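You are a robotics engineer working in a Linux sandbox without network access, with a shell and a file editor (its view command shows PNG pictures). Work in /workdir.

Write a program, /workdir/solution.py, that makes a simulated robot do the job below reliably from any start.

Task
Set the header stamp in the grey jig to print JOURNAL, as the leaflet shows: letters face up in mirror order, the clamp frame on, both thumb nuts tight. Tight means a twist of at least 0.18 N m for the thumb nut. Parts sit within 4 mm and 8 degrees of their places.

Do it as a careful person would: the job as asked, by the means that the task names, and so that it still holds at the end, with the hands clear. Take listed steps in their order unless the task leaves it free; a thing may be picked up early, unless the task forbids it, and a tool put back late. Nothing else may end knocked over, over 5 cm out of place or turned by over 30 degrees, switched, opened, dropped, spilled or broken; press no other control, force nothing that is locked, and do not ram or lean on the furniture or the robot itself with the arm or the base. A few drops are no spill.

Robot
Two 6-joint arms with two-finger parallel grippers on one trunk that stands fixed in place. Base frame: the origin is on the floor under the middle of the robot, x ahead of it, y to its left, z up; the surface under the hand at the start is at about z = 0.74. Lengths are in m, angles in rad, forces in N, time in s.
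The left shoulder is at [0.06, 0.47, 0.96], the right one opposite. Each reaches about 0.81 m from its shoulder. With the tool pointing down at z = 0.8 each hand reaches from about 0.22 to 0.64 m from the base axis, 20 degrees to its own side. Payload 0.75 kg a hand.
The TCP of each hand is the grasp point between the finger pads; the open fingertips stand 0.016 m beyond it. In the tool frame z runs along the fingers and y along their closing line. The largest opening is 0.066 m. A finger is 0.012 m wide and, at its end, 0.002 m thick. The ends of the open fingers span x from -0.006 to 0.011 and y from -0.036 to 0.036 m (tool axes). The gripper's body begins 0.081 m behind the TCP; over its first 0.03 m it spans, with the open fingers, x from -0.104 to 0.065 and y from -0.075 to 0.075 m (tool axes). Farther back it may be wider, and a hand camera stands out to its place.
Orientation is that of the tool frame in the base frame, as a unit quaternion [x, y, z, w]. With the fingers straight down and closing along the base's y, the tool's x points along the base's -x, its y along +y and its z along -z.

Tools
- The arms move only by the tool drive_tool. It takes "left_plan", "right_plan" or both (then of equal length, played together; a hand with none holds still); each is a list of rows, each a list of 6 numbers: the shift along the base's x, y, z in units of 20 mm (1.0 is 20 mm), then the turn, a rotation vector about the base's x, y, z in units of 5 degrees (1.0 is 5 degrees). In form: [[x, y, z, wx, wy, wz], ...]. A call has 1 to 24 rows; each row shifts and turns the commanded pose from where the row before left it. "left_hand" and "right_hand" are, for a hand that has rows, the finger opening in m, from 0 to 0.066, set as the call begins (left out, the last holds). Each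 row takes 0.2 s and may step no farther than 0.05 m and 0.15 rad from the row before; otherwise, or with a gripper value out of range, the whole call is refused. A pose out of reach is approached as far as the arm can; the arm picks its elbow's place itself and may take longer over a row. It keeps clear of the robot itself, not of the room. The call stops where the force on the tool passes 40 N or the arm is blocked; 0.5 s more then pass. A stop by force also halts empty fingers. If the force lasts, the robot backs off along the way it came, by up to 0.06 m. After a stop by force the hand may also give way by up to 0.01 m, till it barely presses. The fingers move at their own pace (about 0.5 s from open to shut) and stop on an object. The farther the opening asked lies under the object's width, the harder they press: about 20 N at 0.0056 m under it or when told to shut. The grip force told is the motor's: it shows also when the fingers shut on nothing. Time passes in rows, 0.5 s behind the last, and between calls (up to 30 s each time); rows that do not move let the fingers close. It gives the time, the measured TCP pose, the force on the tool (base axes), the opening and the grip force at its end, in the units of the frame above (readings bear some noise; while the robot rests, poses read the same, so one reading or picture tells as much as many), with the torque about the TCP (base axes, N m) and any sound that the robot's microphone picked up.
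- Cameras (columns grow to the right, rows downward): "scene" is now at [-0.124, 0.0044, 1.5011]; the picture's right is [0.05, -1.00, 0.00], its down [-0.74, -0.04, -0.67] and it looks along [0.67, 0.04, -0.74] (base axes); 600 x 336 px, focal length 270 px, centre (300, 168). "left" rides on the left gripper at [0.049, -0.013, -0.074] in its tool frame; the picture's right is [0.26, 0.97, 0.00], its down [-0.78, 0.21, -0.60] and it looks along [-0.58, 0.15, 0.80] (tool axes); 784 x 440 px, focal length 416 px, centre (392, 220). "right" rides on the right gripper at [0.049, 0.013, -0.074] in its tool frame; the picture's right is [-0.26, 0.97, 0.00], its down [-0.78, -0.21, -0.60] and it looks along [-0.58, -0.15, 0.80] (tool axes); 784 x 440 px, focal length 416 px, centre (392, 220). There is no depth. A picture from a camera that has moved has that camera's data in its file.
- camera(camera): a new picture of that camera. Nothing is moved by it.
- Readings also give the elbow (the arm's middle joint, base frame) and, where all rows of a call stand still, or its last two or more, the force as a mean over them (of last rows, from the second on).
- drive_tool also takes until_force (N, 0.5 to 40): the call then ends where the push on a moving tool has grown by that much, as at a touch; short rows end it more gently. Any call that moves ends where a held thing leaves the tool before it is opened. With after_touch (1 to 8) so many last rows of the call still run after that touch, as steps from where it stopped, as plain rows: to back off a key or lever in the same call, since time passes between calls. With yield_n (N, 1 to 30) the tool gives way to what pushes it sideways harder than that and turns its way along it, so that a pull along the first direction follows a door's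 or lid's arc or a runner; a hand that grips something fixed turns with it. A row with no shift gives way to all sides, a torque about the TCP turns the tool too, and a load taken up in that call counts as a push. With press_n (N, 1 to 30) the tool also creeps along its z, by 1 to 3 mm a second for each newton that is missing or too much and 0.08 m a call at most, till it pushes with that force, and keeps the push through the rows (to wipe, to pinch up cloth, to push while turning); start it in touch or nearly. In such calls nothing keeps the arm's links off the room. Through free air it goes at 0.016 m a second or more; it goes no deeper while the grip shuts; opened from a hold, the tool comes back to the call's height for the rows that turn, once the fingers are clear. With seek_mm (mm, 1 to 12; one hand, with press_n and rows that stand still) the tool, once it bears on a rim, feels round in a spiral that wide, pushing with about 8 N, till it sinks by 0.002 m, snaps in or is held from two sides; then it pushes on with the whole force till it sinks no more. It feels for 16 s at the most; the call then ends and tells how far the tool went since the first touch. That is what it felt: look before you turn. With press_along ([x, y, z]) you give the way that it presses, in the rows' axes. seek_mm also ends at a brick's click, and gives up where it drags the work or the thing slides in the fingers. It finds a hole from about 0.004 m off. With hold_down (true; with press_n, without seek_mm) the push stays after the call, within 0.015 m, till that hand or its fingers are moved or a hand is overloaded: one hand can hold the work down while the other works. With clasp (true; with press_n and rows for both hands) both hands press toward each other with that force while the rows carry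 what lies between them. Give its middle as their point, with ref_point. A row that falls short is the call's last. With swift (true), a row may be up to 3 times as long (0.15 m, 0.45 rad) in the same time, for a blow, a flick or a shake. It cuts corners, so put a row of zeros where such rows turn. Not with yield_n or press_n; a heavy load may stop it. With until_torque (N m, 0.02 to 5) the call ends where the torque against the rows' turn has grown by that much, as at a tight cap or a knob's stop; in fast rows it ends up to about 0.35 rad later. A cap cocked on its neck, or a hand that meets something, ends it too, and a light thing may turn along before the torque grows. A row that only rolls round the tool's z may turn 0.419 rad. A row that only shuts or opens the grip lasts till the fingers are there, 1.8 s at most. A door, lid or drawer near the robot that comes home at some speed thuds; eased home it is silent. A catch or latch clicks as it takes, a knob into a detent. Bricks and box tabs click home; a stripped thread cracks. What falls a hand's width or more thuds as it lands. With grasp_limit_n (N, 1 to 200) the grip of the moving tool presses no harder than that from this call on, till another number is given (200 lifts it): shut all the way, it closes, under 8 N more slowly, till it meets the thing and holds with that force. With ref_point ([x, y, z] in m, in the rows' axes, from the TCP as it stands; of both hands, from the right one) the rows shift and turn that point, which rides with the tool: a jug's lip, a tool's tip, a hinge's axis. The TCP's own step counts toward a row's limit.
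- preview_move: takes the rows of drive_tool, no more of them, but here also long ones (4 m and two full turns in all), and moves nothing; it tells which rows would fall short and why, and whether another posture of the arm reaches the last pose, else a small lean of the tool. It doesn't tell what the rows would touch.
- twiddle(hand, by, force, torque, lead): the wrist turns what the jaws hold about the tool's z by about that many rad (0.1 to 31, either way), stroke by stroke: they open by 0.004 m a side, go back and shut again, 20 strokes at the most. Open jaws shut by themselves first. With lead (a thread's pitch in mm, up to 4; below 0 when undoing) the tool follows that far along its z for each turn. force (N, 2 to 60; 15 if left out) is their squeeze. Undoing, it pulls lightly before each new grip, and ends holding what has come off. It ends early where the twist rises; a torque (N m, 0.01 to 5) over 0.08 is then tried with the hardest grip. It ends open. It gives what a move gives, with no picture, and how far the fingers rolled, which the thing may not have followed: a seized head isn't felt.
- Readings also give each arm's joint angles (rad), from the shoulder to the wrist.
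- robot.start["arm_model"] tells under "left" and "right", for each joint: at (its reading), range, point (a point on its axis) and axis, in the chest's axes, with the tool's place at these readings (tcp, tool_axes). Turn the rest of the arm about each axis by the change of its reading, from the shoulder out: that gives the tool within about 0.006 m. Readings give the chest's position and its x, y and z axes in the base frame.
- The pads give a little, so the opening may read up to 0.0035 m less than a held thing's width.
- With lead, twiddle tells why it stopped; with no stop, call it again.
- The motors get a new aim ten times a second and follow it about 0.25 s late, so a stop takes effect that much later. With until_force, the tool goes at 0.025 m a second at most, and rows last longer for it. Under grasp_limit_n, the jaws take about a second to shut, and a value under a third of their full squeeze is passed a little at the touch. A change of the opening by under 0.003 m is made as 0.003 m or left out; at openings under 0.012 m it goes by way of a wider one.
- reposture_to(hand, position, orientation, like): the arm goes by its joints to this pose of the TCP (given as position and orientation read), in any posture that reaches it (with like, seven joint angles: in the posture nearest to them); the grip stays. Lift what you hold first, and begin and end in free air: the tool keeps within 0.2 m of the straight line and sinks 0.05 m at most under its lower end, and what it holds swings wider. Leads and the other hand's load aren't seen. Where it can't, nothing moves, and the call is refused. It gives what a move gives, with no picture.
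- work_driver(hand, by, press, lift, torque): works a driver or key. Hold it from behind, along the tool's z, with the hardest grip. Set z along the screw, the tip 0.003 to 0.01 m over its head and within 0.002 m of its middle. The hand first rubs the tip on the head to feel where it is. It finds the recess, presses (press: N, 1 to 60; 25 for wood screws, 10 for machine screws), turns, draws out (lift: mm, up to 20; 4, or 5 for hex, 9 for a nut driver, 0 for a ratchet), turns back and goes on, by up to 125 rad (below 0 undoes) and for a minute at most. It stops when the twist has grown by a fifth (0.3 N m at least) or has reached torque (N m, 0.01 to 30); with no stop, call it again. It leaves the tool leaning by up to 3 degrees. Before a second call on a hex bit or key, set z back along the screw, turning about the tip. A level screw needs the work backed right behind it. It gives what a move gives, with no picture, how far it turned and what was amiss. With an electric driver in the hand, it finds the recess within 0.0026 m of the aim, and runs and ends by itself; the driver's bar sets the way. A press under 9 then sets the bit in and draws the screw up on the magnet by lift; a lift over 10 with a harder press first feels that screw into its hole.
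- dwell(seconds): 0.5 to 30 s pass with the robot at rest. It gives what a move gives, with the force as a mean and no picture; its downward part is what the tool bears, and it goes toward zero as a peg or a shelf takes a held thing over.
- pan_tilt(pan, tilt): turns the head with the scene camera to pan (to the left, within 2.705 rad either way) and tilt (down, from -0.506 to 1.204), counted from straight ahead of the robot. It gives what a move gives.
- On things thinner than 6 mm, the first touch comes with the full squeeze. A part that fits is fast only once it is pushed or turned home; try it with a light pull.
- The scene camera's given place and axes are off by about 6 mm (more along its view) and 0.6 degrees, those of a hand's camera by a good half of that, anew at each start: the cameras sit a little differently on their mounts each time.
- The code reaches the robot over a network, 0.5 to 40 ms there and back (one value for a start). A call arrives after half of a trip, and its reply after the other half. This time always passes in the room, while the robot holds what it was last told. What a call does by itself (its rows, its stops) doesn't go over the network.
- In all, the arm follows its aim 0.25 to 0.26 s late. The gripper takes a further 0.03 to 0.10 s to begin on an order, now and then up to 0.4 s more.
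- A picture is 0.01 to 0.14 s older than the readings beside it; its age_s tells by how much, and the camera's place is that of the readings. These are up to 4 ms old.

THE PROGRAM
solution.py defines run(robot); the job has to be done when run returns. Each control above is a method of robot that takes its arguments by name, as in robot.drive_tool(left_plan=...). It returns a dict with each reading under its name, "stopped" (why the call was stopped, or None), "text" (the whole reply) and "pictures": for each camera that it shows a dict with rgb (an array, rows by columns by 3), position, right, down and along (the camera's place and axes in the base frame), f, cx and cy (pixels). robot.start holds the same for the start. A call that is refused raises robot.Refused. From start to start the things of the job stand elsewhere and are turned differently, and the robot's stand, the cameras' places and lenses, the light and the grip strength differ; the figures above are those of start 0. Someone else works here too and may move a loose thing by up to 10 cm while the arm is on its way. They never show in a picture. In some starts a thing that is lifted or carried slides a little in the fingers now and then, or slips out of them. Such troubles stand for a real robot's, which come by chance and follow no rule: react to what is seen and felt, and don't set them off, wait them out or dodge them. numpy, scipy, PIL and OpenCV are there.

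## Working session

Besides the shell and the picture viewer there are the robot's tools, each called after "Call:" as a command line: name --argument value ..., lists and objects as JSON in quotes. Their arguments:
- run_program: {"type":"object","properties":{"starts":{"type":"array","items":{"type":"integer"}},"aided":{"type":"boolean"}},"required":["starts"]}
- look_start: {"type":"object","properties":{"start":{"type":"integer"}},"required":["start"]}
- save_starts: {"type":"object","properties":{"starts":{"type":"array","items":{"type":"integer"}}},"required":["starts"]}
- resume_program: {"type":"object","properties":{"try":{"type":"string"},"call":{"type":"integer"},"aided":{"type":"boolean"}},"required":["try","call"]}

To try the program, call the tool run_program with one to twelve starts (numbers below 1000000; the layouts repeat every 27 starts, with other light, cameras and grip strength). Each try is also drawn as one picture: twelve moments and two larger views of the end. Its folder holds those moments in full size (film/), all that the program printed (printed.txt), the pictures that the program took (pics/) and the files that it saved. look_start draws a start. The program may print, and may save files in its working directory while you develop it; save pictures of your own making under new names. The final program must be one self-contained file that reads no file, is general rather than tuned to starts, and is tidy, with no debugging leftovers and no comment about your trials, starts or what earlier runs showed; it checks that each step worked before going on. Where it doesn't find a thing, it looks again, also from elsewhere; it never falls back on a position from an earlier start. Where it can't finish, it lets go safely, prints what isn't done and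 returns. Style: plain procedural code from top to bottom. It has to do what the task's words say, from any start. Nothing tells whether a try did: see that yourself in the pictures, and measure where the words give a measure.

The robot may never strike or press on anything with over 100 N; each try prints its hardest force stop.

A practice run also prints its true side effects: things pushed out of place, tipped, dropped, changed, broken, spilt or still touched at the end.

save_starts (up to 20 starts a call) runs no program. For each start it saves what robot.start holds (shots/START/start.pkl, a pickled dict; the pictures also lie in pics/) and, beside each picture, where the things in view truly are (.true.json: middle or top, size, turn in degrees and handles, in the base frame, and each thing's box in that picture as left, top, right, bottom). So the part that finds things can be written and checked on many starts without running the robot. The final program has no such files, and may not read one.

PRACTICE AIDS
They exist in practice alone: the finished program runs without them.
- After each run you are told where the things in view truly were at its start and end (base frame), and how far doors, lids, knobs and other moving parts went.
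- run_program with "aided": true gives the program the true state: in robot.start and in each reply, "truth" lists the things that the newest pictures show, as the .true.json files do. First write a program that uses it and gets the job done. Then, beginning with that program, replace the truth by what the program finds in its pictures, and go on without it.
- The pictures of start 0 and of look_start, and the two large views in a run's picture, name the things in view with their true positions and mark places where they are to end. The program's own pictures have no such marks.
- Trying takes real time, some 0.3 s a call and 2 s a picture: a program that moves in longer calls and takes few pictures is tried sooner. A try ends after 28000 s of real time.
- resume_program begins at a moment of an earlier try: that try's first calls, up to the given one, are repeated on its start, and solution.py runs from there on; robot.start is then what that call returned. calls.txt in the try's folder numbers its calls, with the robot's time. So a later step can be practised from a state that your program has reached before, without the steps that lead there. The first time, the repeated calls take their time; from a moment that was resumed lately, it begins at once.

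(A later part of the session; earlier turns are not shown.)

Call:
run_program --starts '[3,7,10,14,18,22]' --aided true

```text
start 3: the program ran to its end; ended at 559 s after 310 calls; force stops 0; side effects: stamp block was pushed out of place; picture: runs/035_start3/film.png
truly, at the start (base frame, m): letter block middle [0.314, 0.302, 0.76], turned -105.0 degrees; letter block middle [0.488, -0.124, 0.76], turned -85.0 degrees; letter block middle [0.554, -0.118, 0.76], turned -85.0 degrees; letter block middle [0.492, -0.174, 0.76], turned -85.0 degrees; letter block middle [0.378, 0.285, 0.76], turned -105.0 degrees; letter block middle [0.326, 0.35, 0.76], turned -105.0 degrees; letter block middle [0.39, 0.334, 0.76], turned -105.0 degrees; clamp frame middle [0.555, 0.076, 0.758], turned -94.0 degrees; thumb nut middle [0.629, 0.072, 0.746], turned -112.0 degrees; thumb nut middle [0.366, 0.013, 0.746], turned 40.0 degrees; header stamp block middle [0.465, 0.07, 0.772], turned -90.0 degrees; blue type tray middle [0.523, -0.146, 0.745], turned -85.0 degrees; frame rest middle [0.555, 0.076, 0.747], turned -94.0 degrees; teal type tray middle [0.352, 0.318, 0.745], turned -105.0 degrees; fountain pen cap middle [0.428, -0.42, 0.777], turned -90.0 degrees; header stamp leaflet middle [0.773, -0.025, 0.873], turned -91.0 degrees
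truly, at the end (base frame, m): letter block middle [0.314, 0.302, 0.76], turned -105.0 degrees; letter block middle [0.488, -0.124, 0.76], turned -85.0 degrees; letter block middle [0.554, -0.118, 0.76], turned -85.0 degrees; letter block middle [0.492, -0.174, 0.76], turned -85.0 degrees; letter block middle [0.378, 0.285, 0.76], turned -105.0 degrees; letter block middle [0.326, 0.35, 0.76], turned -105.0 degrees; letter block middle [0.39, 0.334, 0.76], turned -105.0 degrees; clamp frame middle [0.517, 0.083, 0.754], turned -90.0 degrees; thumb nut middle [0.577, 0.103, 0.811], turned -126.0 degrees; thumb nut middle [0.363, 0.014, 0.746], turned 35.0 degrees; fountain pen cap middle [0.428, -0.42, 0.777], turned -90.0 degrees; fountain pen cap middle [0.428, -0.465, 0.777], turned -90.0 degrees; teal type tray middle [0.352, 0.318, 0.745], turned -105.0 degrees; nib section middle [0.485, -0.42, 0.784], turned 90.0 degrees; fountain pen cap middle [0.428, -0.51, 0.777], turned -90.0 degrees; nib section middle [0.485, -0.465, 0.784], turned 90.0 degrees
Not done: J, O, U, R, N, A, L, frame, first nut, second nut

start 7: the program ran to its end; ended at 445 s after 231 calls; force stops 0; side effects: none; picture: runs/035_start7/film.png
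truly, at the start (base frame, m): letter block middle [0.338, 0.256, 0.76], turned -104.0 degrees; letter block middle [0.369, -0.183, 0.76], turned -91.0 degrees; letter block middle [0.435, -0.184, 0.76], turned -91.0 degrees; letter block middle [0.368, -0.233, 0.76], turned -91.0 degrees; letter block middle [0.402, 0.24, 0.76], turned -104.0 degrees; letter block middle [0.351, 0.305, 0.76], turned -104.0 degrees; letter block middle [0.415, 0.288, 0.76], turned -104.0 degrees; clamp frame middle [0.565, -0.005, 0.758], turned -90.0 degrees; thumb nut middle [0.61, 0.214, 0.746], turned -172.0 degrees; thumb nut middle [0.549, -0.287, 0.746], turned -35.0 degrees; header stamp block middle [0.465, 0.02, 0.772], turned -90.0 degrees; blue type tray middle [0.402, -0.208, 0.745], turned -91.0 degrees; frame rest middle [0.565, -0.005, 0.747], turned -90.0 degrees; teal type tray middle [0.376, 0.272, 0.745], turned -104.0 degrees
truly, at the end (base frame, m): letter block middle [0.338, 0.256, 0.76], turned -104.0 degrees; letter block middle [0.369, -0.183, 0.76], turned -91.0 degrees; letter block middle [0.435, -0.184, 0.76], turned -91.0 degrees; letter block middle [0.368, -0.233, 0.76], turned -91.0 degrees; letter block middle [0.402, 0.24, 0.76], turned -104.0 degrees; letter block middle [0.351, 0.305, 0.76], turned -104.0 degrees; letter block middle [0.415, 0.288, 0.76], turned -104.0 degrees; clamp frame middle [0.565, -0.005, 0.758], turned -90.0 degrees; thumb nut middle [0.618, 0.213, 0.746], turned -169.0 degrees; thumb nut middle [0.548, -0.287, 0.746], turned -35.0 degrees; fountain pen cap middle [0.428, -0.47, 0.777], turned -90.0 degrees; fountain pen cap middle [0.428, -0.515, 0.777], turned -90.0 degrees; nib section middle [0.485, -0.47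, 0.784], turned 90.0 degrees; teal type tray middle [0.376, 0.272, 0.745], turned -104.0 degrees; nib section middle [0.485, -0.515, 0.784], turned 90.0 degrees; fountain pen cap middle [0.428, -0.56, 0.777], turned -90.0 degrees
Not done: J, O, U, R, N, A, L, frame, first nut, second nut

start 10: the program ran to its end; ended at 208 s after 100 calls; force stops 1, the hardest at 40 N; side effects: none; picture: runs/035_start10/film.png
truly, at the start (base frame, m): letter block middle [0.419, 0.194, 0.76], turned -91.0 degrees; letter block middle [0.539, -0.186, 0.76], turned -88.0 degrees; letter block middle [0.605, -0.183, 0.76], turned -88.0 degrees; letter block middle [0.541, -0.235, 0.76], turned -88.0 degrees; letter block middle [0.485, 0.194, 0.76], turned -91.0 degrees; letter block middle [0.419, 0.244, 0.76], turned -91.0 degrees; letter block middle [0.485, 0.244, 0.76], turned -91.0 degrees; clamp frame middle [0.596, 0.009, 0.758], turned -101.0 degrees; thumb nut middle [0.597, 0.194, 0.746], turned 107.0 degrees; thumb nut middle [0.259, -0.09, 0.746], turned -151.0 degrees; header stamp block middle [0.465, 0.02, 0.772], turned -90.0 degrees; teal type tray middle [0.452, 0.219, 0.745], turned -91.0 degrees; frame rest middle [0.596, 0.009, 0.747], turned -101.0 degrees; blue type tray middle [0.573, -0.209, 0.745], turned -88.0 degrees
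truly, at the end (base frame, m): letter block middle [0.419, 0.194, 0.76], turned -91.0 degrees; letter block middle [0.539, -0.186, 0.76], turned -88.0 degrees; letter block middle [0.605, -0.183, 0.76], turned -88.0 degrees; letter block middle [0.541, -0.235, 0.76], turned -88.0 degrees; letter block middle [0.485, 0.194, 0.76], turned -91.0 degrees; letter block middle [0.419, 0.244, 0.76], turned -91.0 degrees; letter block middle [0.485, 0.244, 0.76], turned -91.0 degrees; clamp frame middle [0.596, 0.009, 0.758], turned -101.0 degrees; thumb nut middle [0.465, -0.072, 0.798], turned 116.0 degrees; thumb nut middle [0.259, -0.09, 0.746], turned -151.0 degrees; fountain pen cap middle [0.428, -0.47, 0.777], turned -90.0 degrees; fountain pen cap middle [0.428, -0.515, 0.777], turned -90.0 degrees; nib section middle [0.485, -0.47, 0.784], turned 90.0 degrees; fountain pen cap middle [0.428, -0.56, 0.777], turned -90.0 degrees; nib section middle [0.485, -0.515, 0.784], turned 90.0 degrees; nib holder middle [0.455, -0.515, 0.767], turned -90.0 degrees
Not done: J, O, U, R, N, A, L, frame, first nut, second nut

start 14: the program ran to its end; ended at 380 s after 206 calls; force stops 0; side effects: stamp block was pushed out of place; picture: runs/035_start14/film.png
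truly, at the start (base frame, m): letter block middle [0.425, 0.204, 0.76], turned -62.0 degrees; letter block middle [0.399, -0.208, 0.76], turned -59.0 degrees; letter block middle [0.456, -0.174, 0.76], turned -59.0 degrees; letter block middle [0.425, -0.251, 0.76], turned -59.0 degrees; letter block middle [0.484, 0.234, 0.76], turned -62.0 degrees; letter block middle [0.402, 0.248, 0.76], turned -62.0 degrees; letter block middle [0.46, 0.279, 0.76], turned -62.0 degrees; clamp frame middle [0.613, -0.006, 0.758], turned -88.0 degrees; thumb nut middle [0.588, 0.264, 0.746], turned -25.0 degrees; thumb nut middle [0.68, 0.147, 0.746], turned -122.0 degrees; header stamp block middle [0.515, 0.02, 0.772], turned -90.0 degrees; teal type tray middle [0.443, 0.241, 0.745], turned -62.0 degrees; blue type tray middle [0.44, -0.213, 0.745], turned -59.0 degrees; frame rest middle [0.613, -0.006, 0.747], turned -88.0 degrees
truly, at the end (base frame, m): letter block middle [0.425, 0.204, 0.76], turned -62.0 degrees; letter block middle [0.399, -0.208, 0.76], turned -59.0 degrees; letter block middle [0.456, -0.174, 0.76], turned -59.0 degrees; letter block middle [0.425, -0.251, 0.76], turned -59.0 degrees; letter block middle [0.484, 0.234, 0.76], turned -62.0 degrees; letter block middle [0.402, 0.248, 0.76], turned -62.0 degrees; letter block middle [0.46, 0.279, 0.76], turned -62.0 degrees; clamp frame middle [0.617, -0.007, 0.758], turned -85.0 degrees; thumb nut middle [0.587, 0.264, 0.746], turned -24.0 degrees; thumb nut middle [0.651, 0.161, 0.746], turned -135.0 degrees; fountain pen cap middle [0.478, -0.47, 0.777], turned -90.0 degrees; fountain pen cap middle [0.478, -0.515, 0.777], turned -90.0 degrees; nib section middle [0.535, -0.47, 0.784], turned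 90.0 degrees; fountain pen cap middle [0.478, -0.56, 0.777], turned -90.0 degrees; teal type tray middle [0.443, 0.241, 0.745], turned -62.0 degrees; nib section middle [0.535, -0.515, 0.784], turned 90.0 degrees
Not done: J, O, U, R, N, A, L, frame, first nut, second nut

start 18: the program ran to its end; ended at 630 s after 300 calls; force stops 0; side effects: none; picture: runs/035_start18/film.png
truly, at the start (base frame, m): letter block middle [0.476, 0.243, 0.76], turned -127.0 degrees; letter block middle [0.483, -0.267, 0.76], turned -100.0 degrees; letter block middle [0.548, -0.278, 0.76], turned -100.0 degrees; letter block middle [0.475, -0.316, 0.76], turned -100.0 degrees; letter block middle [0.529, 0.203, 0.76], turned -127.0 degrees; letter block middle [0.507, 0.283, 0.76], turned -127.0 degrees; letter block middle [0.559, 0.243, 0.76], turned -127.0 degrees; clamp frame middle [0.575, -0.008, 0.758], turned -88.0 degrees; thumb nut middle [0.344, 0.093, 0.746], turned 105.0 degrees; thumb nut middle [0.3, -0.065, 0.746], turned -86.0 degrees; header stamp block middle [0.465, -0.03, 0.772], turned -90.0 degrees; teal type tray middle [0.518, 0.243, 0.745], turned -127.0 degrees; frame rest middle [0.575, -0.008, 0.747], turned -88.0 degrees; blue type tray middle [0.511, -0.297, 0.745], turned -100.0 degrees
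truly, at the end (base frame, m): letter block middle [0.476, 0.243, 0.76], turned -127.0 degrees; letter block middle [0.483, -0.267, 0.76], turned -100.0 degrees; letter block middle [0.548, -0.278, 0.76], turned -100.0 degrees; letter block middle [0.475, -0.316, 0.76], turned -100.0 degrees; letter block middle [0.529, 0.203, 0.76], turned -127.0 degrees; letter block middle [0.507, 0.283, 0.76], turned -127.0 degrees; letter block middle [0.559, 0.243, 0.76], turned -127.0 degrees; clamp frame middle [0.575, -0.008, 0.758], turned -88.0 degrees; thumb nut middle [0.344, 0.092, 0.746], turned 105.0 degrees; thumb nut middle [0.299, -0.064, 0.746], turned -84.0 degrees; fountain pen cap middle [0.428, -0.52, 0.777], turned -90.0 degrees; nib section middle [0.485, -0.52, 0.784], turned 90.0 degrees; fountain pen cap middle [0.428, -0.565, 0.777], turned -90.0 degrees; nib section middle [0.485, -0.565, 0.784], turned 90.0 degrees; nib holder middle [0.455, -0.565, 0.767], turned -90.0 degrees; fountain pen cap middle [0.428, -0.61, 0.777], turned -90.0 degrees
Not done: J, O, U, R, N, A, L, frame, first nut, second nut

start 22: the program ran to its end; ended at 700 s after 379 calls; force stops 1, the hardest at 50 N; side effects: stamp block was pushed out of place; picture: runs/035_start22/film.png
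truly, at the start (base frame, m): letter block middle [0.368, 0.156, 0.76], turned -83.0 degrees; letter block middle [0.498, -0.325, 0.76], turned -74.0 degrees; letter block middle [0.561, -0.308, 0.76], turned -74.0 degrees; letter block middle [0.511, -0.374, 0.76], turned -74.0 degrees; letter block middle [0.433, 0.165, 0.76], turned -83.0 degrees; letter block middle [0.361, 0.206, 0.76], turned -83.0 degrees; letter block middle [0.427, 0.214, 0.76], turned -83.0 degrees; clamp frame middle [0.586, -0.11, 0.758], turned -116.0 degrees; thumb nut middle [0.549, 0.125, 0.746], turned 10.0 degrees; thumb nut middle [0.359, -0.227, 0.746], turned -11.0 degrees; header stamp block middle [0.465, -0.08, 0.772], turned -90.0 degrees; teal type tray middle [0.397, 0.185, 0.745], turned -83.0 degrees; frame rest middle [0.586, -0.11, 0.747], turned -116.0 degrees; blue type tray middle [0.536, -0.341, 0.745], turned -74.0 degrees
truly, at the end (base frame, m): letter block middle [0.368, 0.156, 0.76], turned -83.0 degrees; letter block middle [0.498, -0.325, 0.76], turned -74.0 degrees; letter block middle [0.561, -0.308, 0.76], turned -74.0 degrees; letter block middle [0.511, -0.374, 0.76], turned -74.0 degrees; letter block middle [0.433, 0.165, 0.76], turned -83.0 degrees; letter block middle [0.361, 0.206, 0.76], turned -83.0 degrees; letter block middle [0.427, 0.214, 0.76], turned -83.0 degrees; clamp frame middle [0.586, -0.11, 0.758], turned -116.0 degrees; thumb nut middle [0.554, 0.121, 0.746], turned 14.0 degrees; thumb nut middle [0.363, -0.226, 0.746], turned -12.0 degrees; fountain pen cap middle [0.428, -0.57, 0.777], turned -90.0 degrees; nib section middle [0.485, -0.57, 0.784], turned 90.0 degrees; fountain pen cap middle [0.428, -0.615, 0.777],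 turned -90.0 degrees; teal type tray middle [0.397, 0.185, 0.745], turned -83.0 degrees; blue type tray middle [0.536, -0.341, 0.745], turned -74.0 degrees; nib holder middle [0.455, -0.615, 0.767], turned -90.0 degrees
Not done: J, O, U, R, N, A, L, frame, first nut, second nut
```

```bash
cd /workdir; for s in 3 7 10 14 18 22; do echo == $s; grep RESULT runs/035_start$s/log.txt | cut -c1-190 | sed 's/RESULT//'; done
```

```text
== 3
[56 125s]  A left slant 37 off [ 0.4 -2.1] inw -1.9 blocked True [ 1.5 -2.9 57.4] [ 3.7 -5.3 57.8] [ 3.7 -5.3 57.8] MISS [([0.465, 0.069, 0.772], 0)]
[60 131s]  B left slant 36 off [ 0.4 -2.1] inw -1.9 blocked False [ 0.5 -1.2 54.4] [ 0.5 -1.2 54.4] [ 0.3 -0.9 51.4] OK [([0.466, 0.069, 0.773], 0)]
[75 156s]  B left slant 34 off [0.6 1.7] inw 0.9 blocked False [-1.3  0.9 54.3] [-1.3  0.9 54.3] [-1.2  0.9 52.5] OK [([0.465, 0.071, 0.773], 1)]
[87 179s]  C left slant 36 off [0.6 1.7] inw 0.9 blocked True [ 3.5 -0.1 62.8] [ 1.5 -0.4 60.9] [ 1.5 -0.4 60.9] MISS [([0.476, 0.069, 0.784], 5)]
[174 335s]  C left slant 20 off [0.3 1.9] inw 1.3 blocked True [ 3.1  1.  63.3] [ 1.5  1.  61.8] [ 1.5  1.  61.8] MISS [([0.482, 0.07, 0.784], 5)]
[201 384s]  A left slant 1 off [ 1.1 -1. ] inw -1.5 blocked False [ 1.1 -1.6 51.8] [ 1.1 -1.6 51.8] [ 1.1 -1.6 51.8] OK [([0.566, 0.192, 0.776], 5)]
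[207 395s]  C left slant 1 off [ 1.1 -1. ] inw -1.5 blocked False [ 0.8 -1.1 50.6] [ 0.8 -1.1 50.6] [ 0.8 -1.1 50.6] OK [([0.566, 0.192, 0.776], 5)]
[211 401s]  B left slant 1 off [ 1.1 -1. ] inw -1.5 blocked False [ 0.9 -0.9 53.8] [ 0.9 -0.9 53.8] [ 0.2 -0.5 51.2] OK [([0.566, 0.192, 0.776], 5)]
[215 407s]  D left slant 1 off [ 1.1 -1. ] inw -1.5 blocked False [ 0.7 -2.6 53. ] [ 0.7 -2.6 53. ] [ 0.7 -2.6 50.4] OK [([0.566, 0.192, 0.776], 5)]
[221 414s]  D left slant 1 off [-2.  -0.3] inw 1.4 blocked False [-2.1 -0.5 52.9] [-2.1 -0.5 52.9] [-2.  -0.6 51.3] OK [([0.566, 0.192, 0.776], 5)]
[225 421s]  A left slant 2 off [-2.  -0.3] inw 1.4 blocked False [-2.8 -0.  50.1] [-2.8 -0.  50.1] [-2.8 -0.  50.1] OK [([0.566, 0.192, 0.776], 5)]
[230 429s]  B left slant 1 off [-2.  -0.3] inw 1.4 blocked False [-2.1 -0.7 54.3] [-2.1 -0.7 54.3] [-3.3  0.  51.1] OK [([0.566, 0.192, 0.776], 5)]
[234 436s]  C left slant 2 off [-2.  -0.3] inw 1.4 blocked False [-1.8  0.2 52.1] [-1.8  0.2 52.1] [-1.8  0.2 52.1] OK [([0.566, 0.192, 0.776], 5)]
[239 442s]  D left slant 2 off [-2.3  0.1] inw 1.9 blocked False [-2.8 -0.4 51.4] [-2.8 -0.4 51.4] [-2.5 -0.6 50.8] OK [([0.566, 0.192, 0.776], 5)]
[242 447s]  C left slant 1 off [-2.3  0.1] inw 1.9 blocked False [-4.6  1.5 48.6] [-4.6  1.5 48.6] [-4.6  1.5 48.6] OK [([0.566, 0.192, 0.776], 5)]
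[246 454s]  A left slant 1 off [-2.3  0.1] inw 1.9 blocked False [-2.1 -0.6 50.5] [-2.1 -0.6 50.5] [-2.1 -0.6 50.5] OK [([0.566, 0.192, 0.776], 5)]
[250 460s]  B left slant 2 off [-2.3  0.1] inw 1.9 blocked False [-2.8 -1.1 54.3] [-2.8 -1.1 54.3] [-2.6 -1.2 51.6] OK [([0.566, 0.192, 0.776], 5)]
[255 466s]  B left slant 1 off [0.8 1. ] inw -0.0 blocked False [ 1.5  1.1 54.5] [ 1.5  1.1 54.5] [ 1.1  0.5 50.6] OK [([0.566, 0.192, 0.776], 5)]
[260 474s]  C left slant 1 off [0.8 1. ] inw -0.0 blocked False [ 0.3  0.8 50.8] [ 0.3  0.8 50.8] [ 0.3  0.8 50.8] OK [([0.566, 0.192, 0.776], 5)]
[266 485s]  A left slant 1 off [0.8 1. ] inw -0.0 blocked False [ 0.6  0.6 51.2] [ 0.6  0.6 51.2] [ 0.6  0.6 51.2] OK [([0.566, 0.192, 0.776], 5)]
[270 491s]  D left slant 1 off [0.8 1. ] inw -0.0 blocked False [ 1.4  0.9 53.3] [ 1.4  0.9 53.3] [ 1.4  0.8 51.2] OK [([0.566, 0.192, 0.776], 5)]
[275 497s]  B left slant 2 off [ 0.7 -1.7] inw -1.6 blocked False [ 0.6 -1.9 54.4] [ 0.6 -1.9 54.4] [ 0.4 -2.1 51.8] OK [([0.566, 0.192, 0.776], 5)]
[279 502s]  D left slant 3 off [ 0.7 -1.7] inw -1.6 blocked False [-0.3 -1.5 53.1] [-0.3 -1.5 53.1] [-0.4 -1.6 50.8] OK [([0.566, 0.192, 0.776], 5)]
[282 508s]  A left slant 2 off [ 0.7 -1.7] inw -1.6 blocked False [ 0.8 -1.8 52. ] [ 0.8 -1.8 52. ] [ 0.8 -1.8 52. ] OK [([0.566, 0.192, 0.776], 5)]
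[287 516s]  C left slant 2 off [ 0.7 -1.7] inw -1.6 blocked False [-0.2 -2.1 52.8] [-0.2 -2.1 52.8] [-0.2 -2.1 52.8] OK [([0.566, 0.192, 0.776], 5)]
[291 522s]  A left slant 2 off [-0.5  1.4] inw 1.3 blocked False [-1.2  1.3 49.8] [-1.2  1.3 49.8] [-1.2  1.3 49.8] OK [([0.566, 0.192, 0.776], 5)]
[295 528s]  D left slant 2 off [-0.5  1.4] inw 1.3 blocked False [-0.8  1.8 52.8] [-0.8  1.8 52.8] [-1.3  1.8 50.7] OK [([0.566, 0.192, 0.776], 5)]
[299 533s]  B left slant 2 off [-0.5  1.4] inw 1.3 blocked False [-1.8  1.9 54.2] [-1.8  1.9 54.2] [-2.2  2.  50. ] OK [([0.566, 0.192, 0.776], 5)]
[302 538s]  C left slant 2 off [-0.5  1.4] inw 1.3 blocked False [-1.5  1.2 50.5] [-1.5  1.2 50.5] [-1.5  1.2 50.5] OK [([0.566, 0.192, 0.776], 5)]
== 7
[68 154s]  D left slant 29 off [ 0.3 -2. ] inw -1.8 blocked True [ 1.5 -4.  57.3] [ 1.7 -4.  56.9] [ 1.7 -4.  56.8] MISS [([0.465, 0.02, 0.772], 0)]
[72 164s]  C left slant 28 off [ 0.3 -2. ] inw -1.8 blocked True [ 0.5 -2.2 56.2] [ 0.   0.2 50.7] [ 0.   0.2 50.7] OK [([0.464, 0.021, 0.772], 0)]
[78 176s]  A left slant 30 off [ 0.3 -2. ] inw -1.8 blocked True [ 1.3 -3.6 62.3] [ 1.8 -8.7 62.1] [ 1.8 -8.7 62.1] MISS [([0.465, 0.011, 0.778], 3)]
[88 195s]  B left slant 29 off [ 0.3 -2. ] inw -1.8 blocked True [ 1.8 -4.2 61.6] [ 2.2 -6.4 61.8] [ 2.1 -6.3 61.8] MISS [([0.465, 0.013, 0.778], 3)]
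[99 216s]  D left slant 25 off [1.1 0.8] inw -0.1 blocked True [ 2.  -2.6 62. ] [ 1.6 -2.1 61.7] [ 2.  -2.2 61.5] MISS [([0.465, 0.018, 0.778], 3)]
[109 236s]  C left slant 23 off [1.1 0.8] inw -0.1 blocked True [ 1.9 -3.4 63. ] [-5.5  1.6 43.8] [-5.5  1.6 43.8] OK [([0.465, 0.008, 0.778], 3)]
[116 247s]  B left slant 24 off [1.1 0.8] inw -0.1 blocked False [ 1.5  0.  54.9] [ 1.5  0.  54.9] [ 1.6 -0.1 54.7] MISS [([0.465, 0.008, 0.778], 3)]
[123 259s]  A left slant 24 off [-0.5 -1.4] inw -0.8 blocked False [-0.5 -2.4 54. ] [-0.5 -2.4 54. ] [-0.5 -2.4 54. ] OK [([0.465, 0.006, 0.778], 3)]
[131 274s]  B left slant 23 off [-0.5 -1.4] inw -0.8 blocked True [-0.2 -1.4 56.8] [-1.7 -0.4 49. ] [-1.7  0.4 47. ] OK [([0.465, 0.004, 0.778], 3)]
[138 286s]  C left slant 24 off [-0.5 -1.4] inw -0.8 blocked False [ 0.4 -2.  54. ] [ 0.4 -2.  54. ] [ 0.4 -2.  54. ] OK [([0.465, 0.004, 0.778], 3)]
[146 299s]  D left slant 24 off [-0.5 -1.4] inw -0.8 blocked False [-1.2 -1.7 54.3] [-1.2 -1.7 54.3] [-1.5 -1.  50.4] OK [([0.465, 0.004, 0.778], 3)]
[153 310s]  B left slant 24 off [-0.5  1.6] inw 1.6 blocked False [ 0.3  1.1 54.5] [ 0.3  1.1 54.5] [ 0.3  1.  51.4] OK [([0.465, 0.004, 0.778], 3)]
[157 316s]  A left slant 24 off [-0.5  1.6] inw 1.6 blocked False [ 0.2  1.2 53.6] [ 0.2  1.2 53.6] [ 0.2  1.2 53.6] OK [([0.465, 0.004, 0.778], 3)]
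[160 322s]  C left slant 24 off [-0.5  1.6] inw 1.6 blocked False [-0.5  0.4 49.8] [-0.5  0.4 49.8] [-0.5  0.4 49.8] OK [([0.465, 0.004, 0.778], 3)]
[166 331s]  D left slant 23 off [-0.5  1.6] inw 1.6 blocked False [-0.7  1.9 51.6] [-0.7  1.9 51.6] [-1.1  2.6 48.4] OK [([0.465, 0.004, 0.778], 3)]
[173 342s]  D left slant 24 off [-1.8 -0.1] inw 1.0 blocked False [-1.7 -0.1 52.9] [-1.7 -0.1 52.9] [-1.5 -0.1 51.2] OK [([0.465, 0.004, 0.778], 3)]
[179 351s]  B left slant 24 off [-1.8 -0.1] inw 1.0 blocked False [-2.9  0.4 50.5] [-2.9  0.4 50.5] [-2.3 -0.2 49.5] OK [([0.465, 0.004, 0.778], 3)]
[185 362s]  C left slant 24 off [-1.8 -0.1] inw 1.0 blocked False [-1.5 -0.5 52. ] [-1.5 -0.5 52. ] [-1.5 -0.5 52. ] OK [([0.465, 0.004, 0.778], 3)]
[190 370s]  A left slant 24 off [-1.8 -0.1] inw 1.0 blocked False [-1.9 -1.  52.4] [-1.9 -1.  52.4] [-1.9 -1.  52.4] OK [([0.465, 0.004, 0.778], 3)]
[199 384s]  D left slant 24 off [1.8 0.9] inw -0.4 blocked False [ 3.   0.3 54.7] [ 3.   0.3 54.7] [ 3.1  0.2 52.4] OK [([0.465, 0.004, 0.778], 3)]
[204 392s]  B left slant 24 off [1.8 0.9] inw -0.4 blocked False [ 0.8  0.9 54.5] [ 0.8  0.9 54.5] [ 1.9 -0.1 53.7] OK [([0.465, 0.004, 0.778], 3)]
[207 397s]  A left slant 24 off [1.8 0.9] inw -0.4 blocked False [ 0.4  1.3 45.5] [ 0.4  1.3 45.5] [ 0.4  1.3 45.5] OK [([0.465, 0.005, 0.778], 3)]
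[213 408s]  C left slant 23 off [1.8 0.9] inw -0.4 blocked False [ 1.   0.9 52.2] [ 1.   0.9 52.2] [ 1.   0.9 52.2] OK [([0.465, 0.005, 0.778], 3)]
== 10
[67 147s]  D left slant 30 off [0.5 1.9] inw 1.2 blocked False [ 0.9 -0.  55.3] [ 0.9 -0.  55.3] [ 0.7  0.3 52.8] OK [([0.465, 0.02, 0.772], 0)]
[71 154s]  A left slant 30 off [0.5 1.9] inw 1.2 blocked False [-0.4  0.5 51. ] [-0.4  0.5 51. ] [-0.4  0.5 51. ] OK [([0.465, 0.02, 0.772], 0)]
[79 170s]  C left slant 31 off [0.5 1.9] inw 1.2 blocked True [ 2.   0.1 61.8] [-0.1  0.5 53.2] [-0.1  0.5 53.2] OK [([0.464, 0.021, 0.774], 1)]
[85 180s]  B left slant 30 off [0.5 1.9] inw 1.2 blocked False [ 0.6  1.  55.4] [ 0.6  1.  55.4] [-0.4  0.2 52.5] OK [([0.465, 0.02, 0.772], 0)]
[91 189s]  B left slant 26 off [0.1 1.4] inw 1.0 blocked True [ 0.8  1.3 57.2] [ 0.3 -0.2 51.8] [ 0.3 -0.2 51.8] OK [([0.465, 0.02, 0.772], 0)]
== 14
[62 129s]  B left slant 33 off [-0.6  1.7] inw 1.5 blocked True [-1.3  0.7 56.6] [-2.1  0.3 52.8] [-2.   0.3 52.7] OK [([0.514, 0.02, 0.772], 1)]
[95 190s]  C left slant 33 off [-1.4  0.9] inw 1.7 blocked True [ 1.9 -0.1 62.2] [ 2.4 -0.  61.6] [ 2.4 -0.  61.6] MISS [([0.503, 0.021, 0.783], 9)]
[102 204s]  A left slant 32 off [-1.4  0.9] inw 1.7 blocked True [ 1.9 -1.8 62.5] [-3.5 -7.2 53.1] [-3.5 -7.2 53.1] OK [([0.544, 0.017, 0.787], 18)]
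[136 263s]  D left slant 17 off [ 1.1 -1.5] inw -1.8 blocked False [ 0.1 -1.2 50.9] [ 0.1 -1.2 50.9] [ 0.7 -1.9 51.1] OK [([0.444, 0.069, 0.779], 7)]
[142 273s]  A left slant 18 off [ 1.1 -1.5] inw -1.8 blocked False [-0.  -1.  51.9] [-0.  -1.  51.9] [-0.  -1.  51.9] OK [([0.444, 0.069, 0.779], 7)]
[147 281s]  B left slant 18 off [ 1.1 -1.5] inw -1.8 blocked False [ 0.6 -1.2 54. ] [ 0.6 -1.2 54. ] [ 0.5 -1.1 49.8] OK [([0.444, 0.069, 0.779], 7)]
[157 297s]  B left slant 18 off [-1.3  0.8] inw 1.5 blocked False [-1.1  0.7 54.6] [-1.1  0.7 54.6] [-0.8  0.5 51.4] OK [([0.444, 0.069, 0.779], 7)]
[165 309s]  D left slant 18 off [-1.3  0.8] inw 1.5 blocked False [-1.5  0.3 52.8] [-1.5  0.3 52.8] [-1.5  0.5 51.1] OK [([0.444, 0.069, 0.779], 7)]
[169 316s]  A left slant 18 off [-1.3  0.8] inw 1.5 blocked False [-2.   1.6 49.6] [-2.   1.6 49.6] [-2.   1.6 49.6] OK [([0.444, 0.069, 0.779], 7)]
[174 325s]  C left slant 18 off [-1.3  0.8] inw 1.5 blocked False [-0.5  0.1 52.3] [-0.5  0.1 52.3] [-0.5  0.1 52.3] OK [([0.444, 0.069, 0.779], 7)]
[180 334s]  D left slant 18 off [-1.1  1.7] inw 2.0 blocked False [-0.9  0.8 54. ] [-0.9  0.8 54. ] [-1.4  1.3 52.1] OK [([0.444, 0.069, 0.779], 7)]
[184 341s]  A left slant 17 off [-1.1  1.7] inw 2.0 blocked False [-0.5  2.  49.9] [-0.5  2.  49.9] [-0.5  2.  49.9] OK [([0.444, 0.069, 0.779], 7)]
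[192 354s]  C left slant 17 off [-1.1  1.7] inw 2.0 blocked False [-2.   1.4 50.5] [-2.   1.4 50.5] [-2.   1.4 50.5] OK [([0.444, 0.069, 0.779], 7)]
[197 362s]  B left slant 17 off [-1.1  1.7] inw 2.0 blocked False [-1.3  1.5 55.2] [-1.3  1.5 55.2] [-1.5  1.2 52. ] OK [([0.444, 0.069, 0.779], 7)]
== 18
[61 142s]  C right slant 18 off [-1.6 -0.4] inw 1.5 blocked False [-1.  -0.8 52.7] [-1.  -0.8 52.7] [-1.  -0.8 52.7] OK [([0.465, -0.03, 0.772], 0)]
[155 317s]  C left slant 7 off [-1.4 -0.3] inw 0.8 blocked True [ 0.2 -1.9 59. ] [-0.3 -2.  59. ] [-0.3 -2.  59. ] MISS [([0.465, -0.036, 0.778], 3)]
[160 327s]  B left slant 7 off [-1.4 -0.3] inw 0.8 blocked True [-2.3 -0.4 59.3] [ 0.9 -3.4 59.2] [ 0.8 -3.3 59.3] MISS [([0.465, -0.036, 0.778], 3)]
[164 336s]  A left slant 7 off [-1.4 -0.3] inw 0.8 blocked True [-0.8 -0.6 59.1] [ 2.4 -3.8 59.1] [ 2.4 -3.8 59.1] MISS [([0.465, -0.036, 0.778], 3)]
[169 347s]  D left slant 7 off [-1.4 -0.3] inw 0.8 blocked True [-0.4 -2.3 58.8] [ 0.5 -3.5 58.9] [ 0.1 -3.2 59. ] MISS [([0.465, -0.036, 0.778], 3)]
[176 360s]  D left slant 7 off [0.5 1.3] inw 0.5 blocked True [ 2.  -0.8 59.4] [ 2.4 -2.7 59. ] [ 2.3 -2.6 59.1] MISS [([0.465, -0.036, 0.778], 3)]
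[183 373s]  B left slant 6 off [0.5 1.3] inw 0.5 blocked True [ 0.7  0.4 59.4] [ 2.  -0.8 59.3] [ 2.1 -1.  59.2] MISS [([0.466, -0.036, 0.778], 3)]
[187 382s]  A left slant 7 off [0.5 1.3] inw 0.5 blocked True [ 2.3 -0.2 59.1] [ 3.4 -1.6 58.8] [ 3.4 -1.6 58.8] MISS [([0.466, -0.036, 0.778], 3)]
[191 392s]  C left slant 7 off [0.5 1.3] inw 0.5 blocked True [ 2.  -0.3 58.7] [ 2.1 -0.4 58.5] [ 2.1 -0.4 58.5] MISS [([0.466, -0.036, 0.778], 3)]
[197 401s]  B left slant 3 off [1.8 0.4] inw -1.0 blocked True [ 2.6 -0.6 59.8] [ 4.4 -2.4 59.4] [ 4.5 -2.5 59.3] MISS [([0.466, -0.036, 0.778], 3)]
[203 421s]  D left slant 4 off [1.8 0.4] inw -1.0 blocked True [ 3.2 -1.3 59.4] [ 4.2 -2.5 59.5] [ 3.6 -2.  59.4] MISS [([0.465, -0.036, 0.778], 3)]
[209 433s]  A left slant 4 off [1.8 0.4] inw -1.0 blocked True [ 3.9 -1.3 59.1] [ 6.  -2.5 58.6] [ 6.  -2.5 58.6] MISS [([0.465, -0.036, 0.778], 3)]
[213 442s]  C left slant 4 off [1.8 0.4] inw -1.0 blocked True [ 2.9 -0.7 59. ] [ 3.4 -0.9 58.9] [ 3.4 -0.9 58.9] MISS [([0.465, -0.036, 0.778], 3)]
[226 472s]  C left slant 7 off [-0.1 -1.8] inw -1.2 blocked True [ 0.8 -3.2 58.9] [ 0.6 -3.1 58.9] [ 0.6 -3.1 58.9] MISS [([0.465, -0.036, 0.778], 3)]
[234 488s]  D left slant 7 off [-0.1 -1.8] inw -1.2 blocked True [ 1. -2. 59.] [ 1.7 -4.8 59. ] [ 1.2 -4.4 59. ] MISS [([0.465, -0.036, 0.778], 3)]
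[240 500s]  B left slant 7 off [-0.1 -1.8] inw -1.2 blocked True [ 1.8 -4.1 59.2] [ 2.7 -5.3 59. ] [ 2.8 -5.5 58.9] MISS [([0.466, -0.037, 0.778], 3)]
[246 510s]  A left slant 6 off [ 0.8 -2.1] inw -2.0 blocked True [ 0.9 -2.8 59.5] [ 3.8 -5.8 59.6] [ 3.8 -5.8 59.6] MISS [([0.466, -0.037, 0.778], 3)]
[256 536s]  D left slant 6 off [ 0.8 -2.1] inw -2.0 blocked True [ 1.6 -2.6 59.6] [ 3.9 -4.7 59.3] [ 3.8 -4.6 59.4] MISS [([0.465, -0.036, 0.778], 3)]
[261 547s]  C left slant 6 off [ 0.8 -2.1] inw -2.0 blocked True [ 2.  -2.5 59.4] [ 2.6 -2.8 59.5] [ 2.6 -2.8 59.5] MISS [([0.465, -0.037, 0.778], 3)]
[266 556s]  B left slant 6 off [ 0.8 -2.1] inw -2.0 blocked True [ 2.4 -3.3 59.2] [ 3.7 -4.9 59.2] [ 3.8 -4.9 59.2] MISS [([0.466, -0.037, 0.778], 3)]
[273 570s]  D left slant 6 off [-1.4  0.1] inw 1.0 blocked True [-0.1 -0.7 59.7] [ 1.6 -3.1 59.5] [ 1.2 -2.5 59.6] MISS [([0.465, -0.037, 0.778], 3)]
[278 586s]  C left slant 6 off [-1.4  0.1] inw 1.0 blocked True [-0.1 -1.2 59.8] [-0.  -1.1 59.3] [-0.  -1.1 59.3] MISS [([0.465, -0.037, 0.778], 3)]
[286 602s]  A left slant 6 off [-1.4  0.1] inw 1.0 blocked True [ 1.1 -3.4 59.2] [ 2.5 -4.6 59.4] [ 2.5 -4.6 59.4] MISS [([0.466, -0.037, 0.778], 3)]
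[294 617s]  B left slant 6 off [-1.4  0.1] inw 1.0 blocked True [-0.5 -1.2 59.4] [ 0.7 -2.3 59.4] [ 0.7 -2.4 59.4] MISS [([0.466, -0.037, 0.778], 3)]
== 22
[65 143s]  D right slant 3 off [-1.9 -0.4] inw 1.8 blocked False [-1.1 -0.4 53.4] [-1.1 -0.4 53.4] [-0.8 -0.2 52.5] OK [([0.465, -0.08, 0.772], 1)]
[70 151s]  B right slant 2 off [-1.9 -0.4] inw 1.8 blocked False [-2.5 -0.3 53.2] [-2.5 -0.3 53.2] [-1.3 -0.3 52.7] OK [([0.465, -0.08, 0.772], 1)]
[76 164s]  C right slant 3 off [-1.9 -0.4] inw 1.8 blocked True [-0.   0.2 58.2] [-4.7  0.2 53.2] [-4.7  0.2 53.2] OK [([0.465, -0.08, 0.778], 16)]
[80 173s]  A right slant 3 off [-1.9 -0.4] inw 1.8 blocked True [ 0.4  0.2 56. ] [ 1.8  0.9 55.5] [ 1.8  0.9 55.5] MISS [([0.466, -0.08, 0.778], 3)]
[87 185s]  B right slant 6 off [ 0.8 -1.6] inw 0.3 blocked True [ 3.3 -1.  60.1] [ 2.8 -1.  58.3] [ 2.7 -0.9 58.2] MISS [([0.466, -0.083, 0.779], 4)]
[92 196s]  A right slant 6 off [ 0.8 -1.6] inw 0.3 blocked True [ 1.7  0.1 58. ] [ 1.5  0.7 57.4] [ 1.5  0.7 57.4] MISS [([0.465, -0.081, 0.778], 3)]
[100 212s]  D right slant 6 off [ 0.8 -1.6] inw 0.3 blocked True [ 1.3 -0.3 57.8] [ 1.4 -0.4 57.8] [ 1.3 -0.4 57.6] MISS [([0.465, -0.083, 0.778], 3)]
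[105 223s]  C right slant 6 off [ 0.8 -1.6] inw 0.3 blocked True [ 1.  -1.8 57.9] [ 1.3 -1.4 57.7] [ 1.3 -1.4 57.7] MISS [([0.465, -0.083, 0.778], 3)]
[111 235s]  C right slant 6 off [0.9 1.3] inw -1.5 blocked True [-1.3  0.2 55.3] [-1.5  0.5 54.8] [-1.5  0.5 54.8] MISS [([0.466, -0.08, 0.779], 14)]
[118 250s]  D right slant 6 off [0.9 1.3] inw -1.5 blocked True [ 1.2  0.4 56.4] [ 1.5  0.6 56.2] [ 1.5  0.6 56.2] MISS [([0.467, -0.08, 0.78], 12)]
[126 265s]  B right slant 6 off [0.9 1.3] inw -1.5 blocked True [ 0.9  0.5 56.7] [ 1.   0.5 56.4] [ 1.1  0.5 56.3] MISS [([0.467, -0.08, 0.78], 11)]
[130 274s]  A right slant 6 off [0.9 1.3] inw -1.5 blocked True [ 1.9  0.5 56.5] [ 2.1  0.6 56.3] [ 2.1  0.6 56.3] MISS [([0.468, -0.08, 0.78], 11)]
[153 318s]  D right slant 13 off [ 0. -2.] inw 1.2 blocked True [ 3.3 -1.4 59.2] [ 3.9 -1.6 58.8] [ 4.  -1.6 58.8] MISS [([0.46, -0.081, 0.783], 15)]
[167 345s]  A right slant 5 off [1.4 1. ] inw -1.7 blocked True [ 3.8  3.1 62.5] [ 6.4  4.8 62.7] [ 6.4  4.8 62.7] MISS [([0.48, -0.08, 0.784], 0)]
[172 354s]  C right slant 5 off [1.4 1. ] inw -1.7 blocked False [ 5.1 -1.3 53.1] [ 5.1 -1.3 53.1] [ 5.1 -1.3 53.1] OK [([0.482, -0.08, 0.788], 6)]
[178 364s]  D right slant 5 off [1.4 1. ] inw -1.7 blocked False [ 1.5 -0.3 53.9] [ 1.5 -0.3 53.9] [ 1.8 -0.5 53.5] OK [([0.48, -0.079, 0.786], 4)]
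[182 370s]  B right slant 5 off [1.4 1. ] inw -1.7 blocked False [ 1.1  0.6 54.9] [ 1.1  0.6 54.9] [ 2.1 -0.4 53.7] OK [([0.479, -0.079, 0.786], 3)]
[191 384s]  B right slant 3 off [-1.9  0.8] inw 1.0 blocked False [-4.6 -0.2 54.9] [-4.6 -0.2 54.9] [-1.2 -1.2 54. ] OK [([0.478, -0.079, 0.786], 5)]
[194 390s]  C right slant 4 off [-1.9  0.8] inw 1.0 blocked False [ 0.8 -0.3 53.9] [ 0.8 -0.3 53.9] [ 0.8 -0.3 53.9] OK [([0.478, -0.079, 0.787], 6)]
[198 396s]  D right slant 4 off [-1.9  0.8] inw 1.0 blocked False [-1.2  0.9 55.1] [-1.2  0.9 55.1] [ 0.2  0.6 54.5] MISS [([0.477, -0.077, 0.785], 3)]
[227 452s]  D left slant 13 off [1.6 1. ] inw -0.2 blocked False [ 1.9  0.5 55.1] [ 1.9  0.5 55.1] [ 1.4  1.2 52.5] OK [([0.475, -0.076, 0.784], 0)]
[236 466s]  B left slant 13 off [1.6 1. ] inw -0.2 blocked False [ 0.8  1.2 53.3] [ 0.8  1.2 53.3] [ 1.   0.7 51.3] OK [([0.475, -0.076, 0.784], 0)]
[241 475s]  A left slant 13 off [1.6 1. ] inw -0.2 blocked False [ 2.5  0.2 53.1] [ 2.5  0.2 53.1] [ 2.5  0.2 53.1] OK [([0.475, -0.076, 0.784], 0)]
[256 499s]  B left slant 12 off [-1.2 -1.4] inw -0.3 blocked False [-1.  -1.2 54.3] [-1.  -1.2 54.3] [-0.8 -1.4 50.8] OK [([0.475, -0.076, 0.784], 0)]
[262 510s]  A left slant 12 off [-1.2 -1.4] inw -0.3 blocked False [-1.8 -1.3 48.5] [-1.8 -1.3 48.5] [-1.8 -1.3 48.5] OK [([0.475, -0.076, 0.784], 0)]
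[268 519s]  D left slant 13 off [-1.2 -1.4] inw -0.3 blocked False [ 1.1 -2.  54.4] [ 1.1 -2.  54.4] [-0.  -1.9 51.9] OK [([0.475, -0.076, 0.784], 0)]
[281 539s]  B left slant 14 off [ 0.1 -2.2] inw -1.7 blocked False [ 0.1 -2.7 54. ] [ 0.1 -2.7 54. ] [-0.8 -1.5 48. ] OK [([0.475, -0.076, 0.784], 0)]
[285 546s]  A left slant 14 off [ 0.1 -2.2] inw -1.7 blocked False [-0.5 -1.4 50.5] [-0.5 -1.4 50.5] [-0.5 -1.4 50.5] OK [([0.475, -0.076, 0.784], 0)]
[293 560s]  C left slant 14 off [ 0.1 -2.2] inw -1.7 blocked False [-0.6 -1.7 52. ] [-0.6 -1.7 52. ] [-0.6 -1.7 52. ] OK [([0.475, -0.076, 0.784], 0)]
[299 570s]  D left slant 14 off [ 0.1 -2.2] inw -1.7 blocked False [ 1.1 -2.7 53.6] [ 1.1 -2.7 53.6] [ 0.4 -1.9 49.7] OK [([0.475, -0.076, 0.784], 0)]
[307 581s]  B left slant 14 off [ 1.8 -0.8] inw -1.8 blocked False [ 1.5 -0.5 54.5] [ 1.5 -0.5 54.5] [ 1.6 -1.2 52.7] OK [([0.475, -0.076, 0.784], 0)]
[311 586s]  D left slant 14 off [ 1.8 -0.8] inw -1.8 blocked False [ 2.6 -0.3 52.3] [ 2.6 -0.3 52.3] [ 2.7 -0.7 51.3] OK [([0.475, -0.076, 0.784], 0)]
[318 599s]  A left slant 14 off [ 1.8 -0.8] inw -1.8 blocked False [ 2.1 -1.3 51.2] [ 2.1 -1.3 51.2] [ 2.1 -1.3 51.2] OK [([0.475, -0.076, 0.784], 0)]
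[321 604s]  C left slant 14 off [ 1.8 -0.8] inw -1.8 blocked False [ 2.2 -2.  50.6] [ 2.2 -2.  50.6] [ 2.2 -2.  50.6] OK [([0.475, -0.076, 0.784], 0)]
[326 610s]  B left slant 13 off [1.6 0. ] inw -1.1 blocked False [ 1.9  0.  53.7] [ 1.9  0.  53.7] [ 1.2  0.4 49.9] OK [([0.475, -0.076, 0.784], 0)]
[331 618s]  C left slant 13 off [1.6 0. ] inw -1.1 blocked False [ 1.9  0.4 50.4] [ 1.9  0.4 50.4] [ 1.9  0.4 50.4] OK [([0.475, -0.076, 0.784], 0)]
[339 631s]  D left slant 13 off [1.6 0. ] inw -1.1 blocked False [ 1.2 -1.  53.7] [ 1.2 -1.  53.7] [ 0.6 -0.5 50.8] OK [([0.475, -0.076, 0.784], 0)]
[346 643s]  A left slant 13 off [1.6 0. ] inw -1.1 blocked False [ 1.5  0.1 53.2] [ 1.5  0.1 53.2] [ 1.5  0.1 53.2] OK [([0.475, -0.076, 0.784], 0)]
[353 655s]  C left slant 15 off [-1.7  0.7] inw 1.7 blocked False [-2.5  1.1 49.8] [-2.5  1.1 49.8] [-2.5  1.1 49.8] OK [([0.475, -0.076, 0.784], 0)]
[358 664s]  A left slant 15 off [-1.7  0.7] inw 1.7 blocked False [-1.7  0.8 49.6] [-1.7  0.8 49.6] [-1.7  0.8 49.6] OK [([0.475, -0.076, 0.784], 0)]
[366 676s]  B left slant 15 off [-1.7  0.7] inw 1.7 blocked False [-2.1  0.6 54.4] [-2.1  0.6 54.4] [-2.   0.7 50.1] OK [([0.475, -0.076, 0.784], 0)]
[373 688s]  D left slant 15 off [-1.7  0.7] inw 1.7 blocked False [-2.2  2.  49.1] [-2.2  2.  49.1] [-2.2  1.9 48.2] OK [([0.475, -0.076, 0.784], 0)]
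```

```bash
cd /workdir && grep -v "      miss" runs/035_start10/log.txt | cut -c1-200 | sed -n '/STAMP/,$p' | (head -22; echo ...; tail -14); grep -B6 -A3 '!' runs/035_start22/log.txt | cut -c1-200 | head -40
```

```text
[33 73s] STAMP True 473.8 20.0 740.0 0.0 0.0 0.2 [array([  1.88,  -0.63,  -3.27, -24.27, -51.59,  53.18,  -1.24,   3.83,   0.04,  -3.47,  -1.58,   0.11,   3.69,  -0.26,   1.14]), array([-13.39,  -0.32
[34 76s]     travel right True [ 300. -400.  980.] miss 0.1 0.4 3.0 -0.1 -0.7 0.0 gap 66.0
[37 81s]     travel right True [ 556. -199.  883.] miss 0.4 -1.4 -1.8 0.0 0.4 -0.1 gap 66.0
[38 81s]   noticed O  549.5 -185.5 742.3 -0.0 -0.0 2.6 lean 0 | truth-est [-10.5  -0.5   1.2] yaw -0.6 tilt 0
[38 81s]   noticed U  615.9 -183.0 742.4 -0.1 -0.0 2.3 lean 0 | truth-est [-10.9  -0.    1.1] yaw -0.3 tilt 0
[38 81s]   noticed R  551.2 -236.9 742.1 -0.1 0.0 8.2 lean 0 | truth-est [-10.2   1.9   1.4] yaw -6.2 tilt 0
[39 88s]     travel right True [508. -70. 859.] miss 0.1 1.2 -0.5 0.1 0.0 0.4 gap 66.0
[40 88s]   stamp right True score 0.77 alike 0.00 n 123 seen-model -0.3 0.0 0.2 0.1 0.0 0.1 rest -0.1 0.0 0.2 0.1 0.0 0.0
[40 88s]   noticed first nut  603.4 190.4 741.1 0.0 -0.0 -0.0 lean 0 | truth-est [-6.4  3.6 -1.6] yaw 17.0 tilt 0
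[41 93s]     travel right True [ 475. -164.  897.] miss 0.1 0.3 0.6 -0.2 -0.1 -0.2 gap 66.0
[43 98s]     travel right True [ 525. -152.  891.] miss 0.1 0.0 -0.4 0.1 0.2 0.1 gap 66.0
[44 98s]   stamp right True score 0.80 alike 0.00 n 377 seen-model -0.0 0.0 0.1 -0.0 -0.3 0.1 rest 0.1 -0.0 0.1 -0.0 -0.3 0.1
[45 105s]     travel right True [ 268. -103.  910.] miss 1.2 0.7 0.9 0.0 -0.4 0.1 gap 66.0
[47 108s]     travel right True [ 300. -400.  980.] miss -1.3 0.5 1.6 0.0 -0.1 -0.1 gap 66.0
[48 111s]     travel left True [451. 222. 904.] miss -0.2 -0.7 -1.1 0.1 0.2 0.0 gap 66.0
[49 111s]   noticed J  428.4 194.5 742.9 -0.1 -0.1 -0.7 lean 0 | truth-est [-9.3 -0.5  0.6] yaw -0.3 tilt 0
[49 111s]   noticed N  495.0 194.2 743.1 0.0 -0.0 0.1 lean 0 | truth-est [-10.   -0.2   0.4] yaw -1.1 tilt 0
[49 111s]   noticed A  428.8 244.9 743.0 0.2 -0.1 -0.4 lean 0 | truth-est [-9.8 -0.8  0.5] yaw -0.6 tilt 0
[49 111s]   noticed L  495.3 244.2 743.3 0.0 -0.1 -0.6 lean 0 | truth-est [-10.3  -0.1   0.2] yaw -0.4 tilt 0
[50 118s]     travel left True [364. 274. 904.] miss 0.3 -1.3 0.0 -0.3 0.1 -0.2 gap 66.0
[51 118s]   stamp left True score 0.86 alike 0.00 n 271 seen-model 1.1 -0.2 0.5 -0.0 -0.1 -0.1 rest 0.1 -0.2 0.0 -0.0 -0.1 -0.1
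[52 122s]     travel left True [485. 247. 904.] miss -0.1 1.0 -1.0 0.1 -0.1 0.2 gap 66.0
...
[204 408s]       miss 1.4 -0.5 0.5 0.0 -0.1 -0.1 elbow 1.22
[205 409s]       miss -0.1 1.4 0.5 -0.0 -0.0 0.0 elbow 1.22
[205 409s]    line_up False -0.1 1.4 0.5 -0.0 -0.0 0.0 z 61.0
[207 417s]     travel right True [ 356. -230.  768.] miss -0.0 0.8 0.3 -0.0 0.1 0.1 gap 21.1
[208 419s]       miss 1.4 2.5 7.9 0.4 -0.4 0.2 elbow 1.71
[209 420s]    line_up False 1.8 3.4 7.9 0.3 -0.5 0.3 z 4.9
[210 422s]    ! drive_tool stopped in row 4 (right hand): the force on the tool passed its limit at 50 N (the readings are from after the stop); the commanded pose is now the measured one stopped in r
[210 422s]    sink 1.4 3.5 15.7 0.3 -0.6 0.3 in stamp -104.9 -143.1 13.1 0.4 -0.6 -0.1
[211 423s]    fingers 40 -> 39.0 force 0.1
[212 425s]     travel right True [ 357. -229.  838.] miss -1.0 -0.4 -0.5 -0.2 0.3 -0.0 gap 66.0
```

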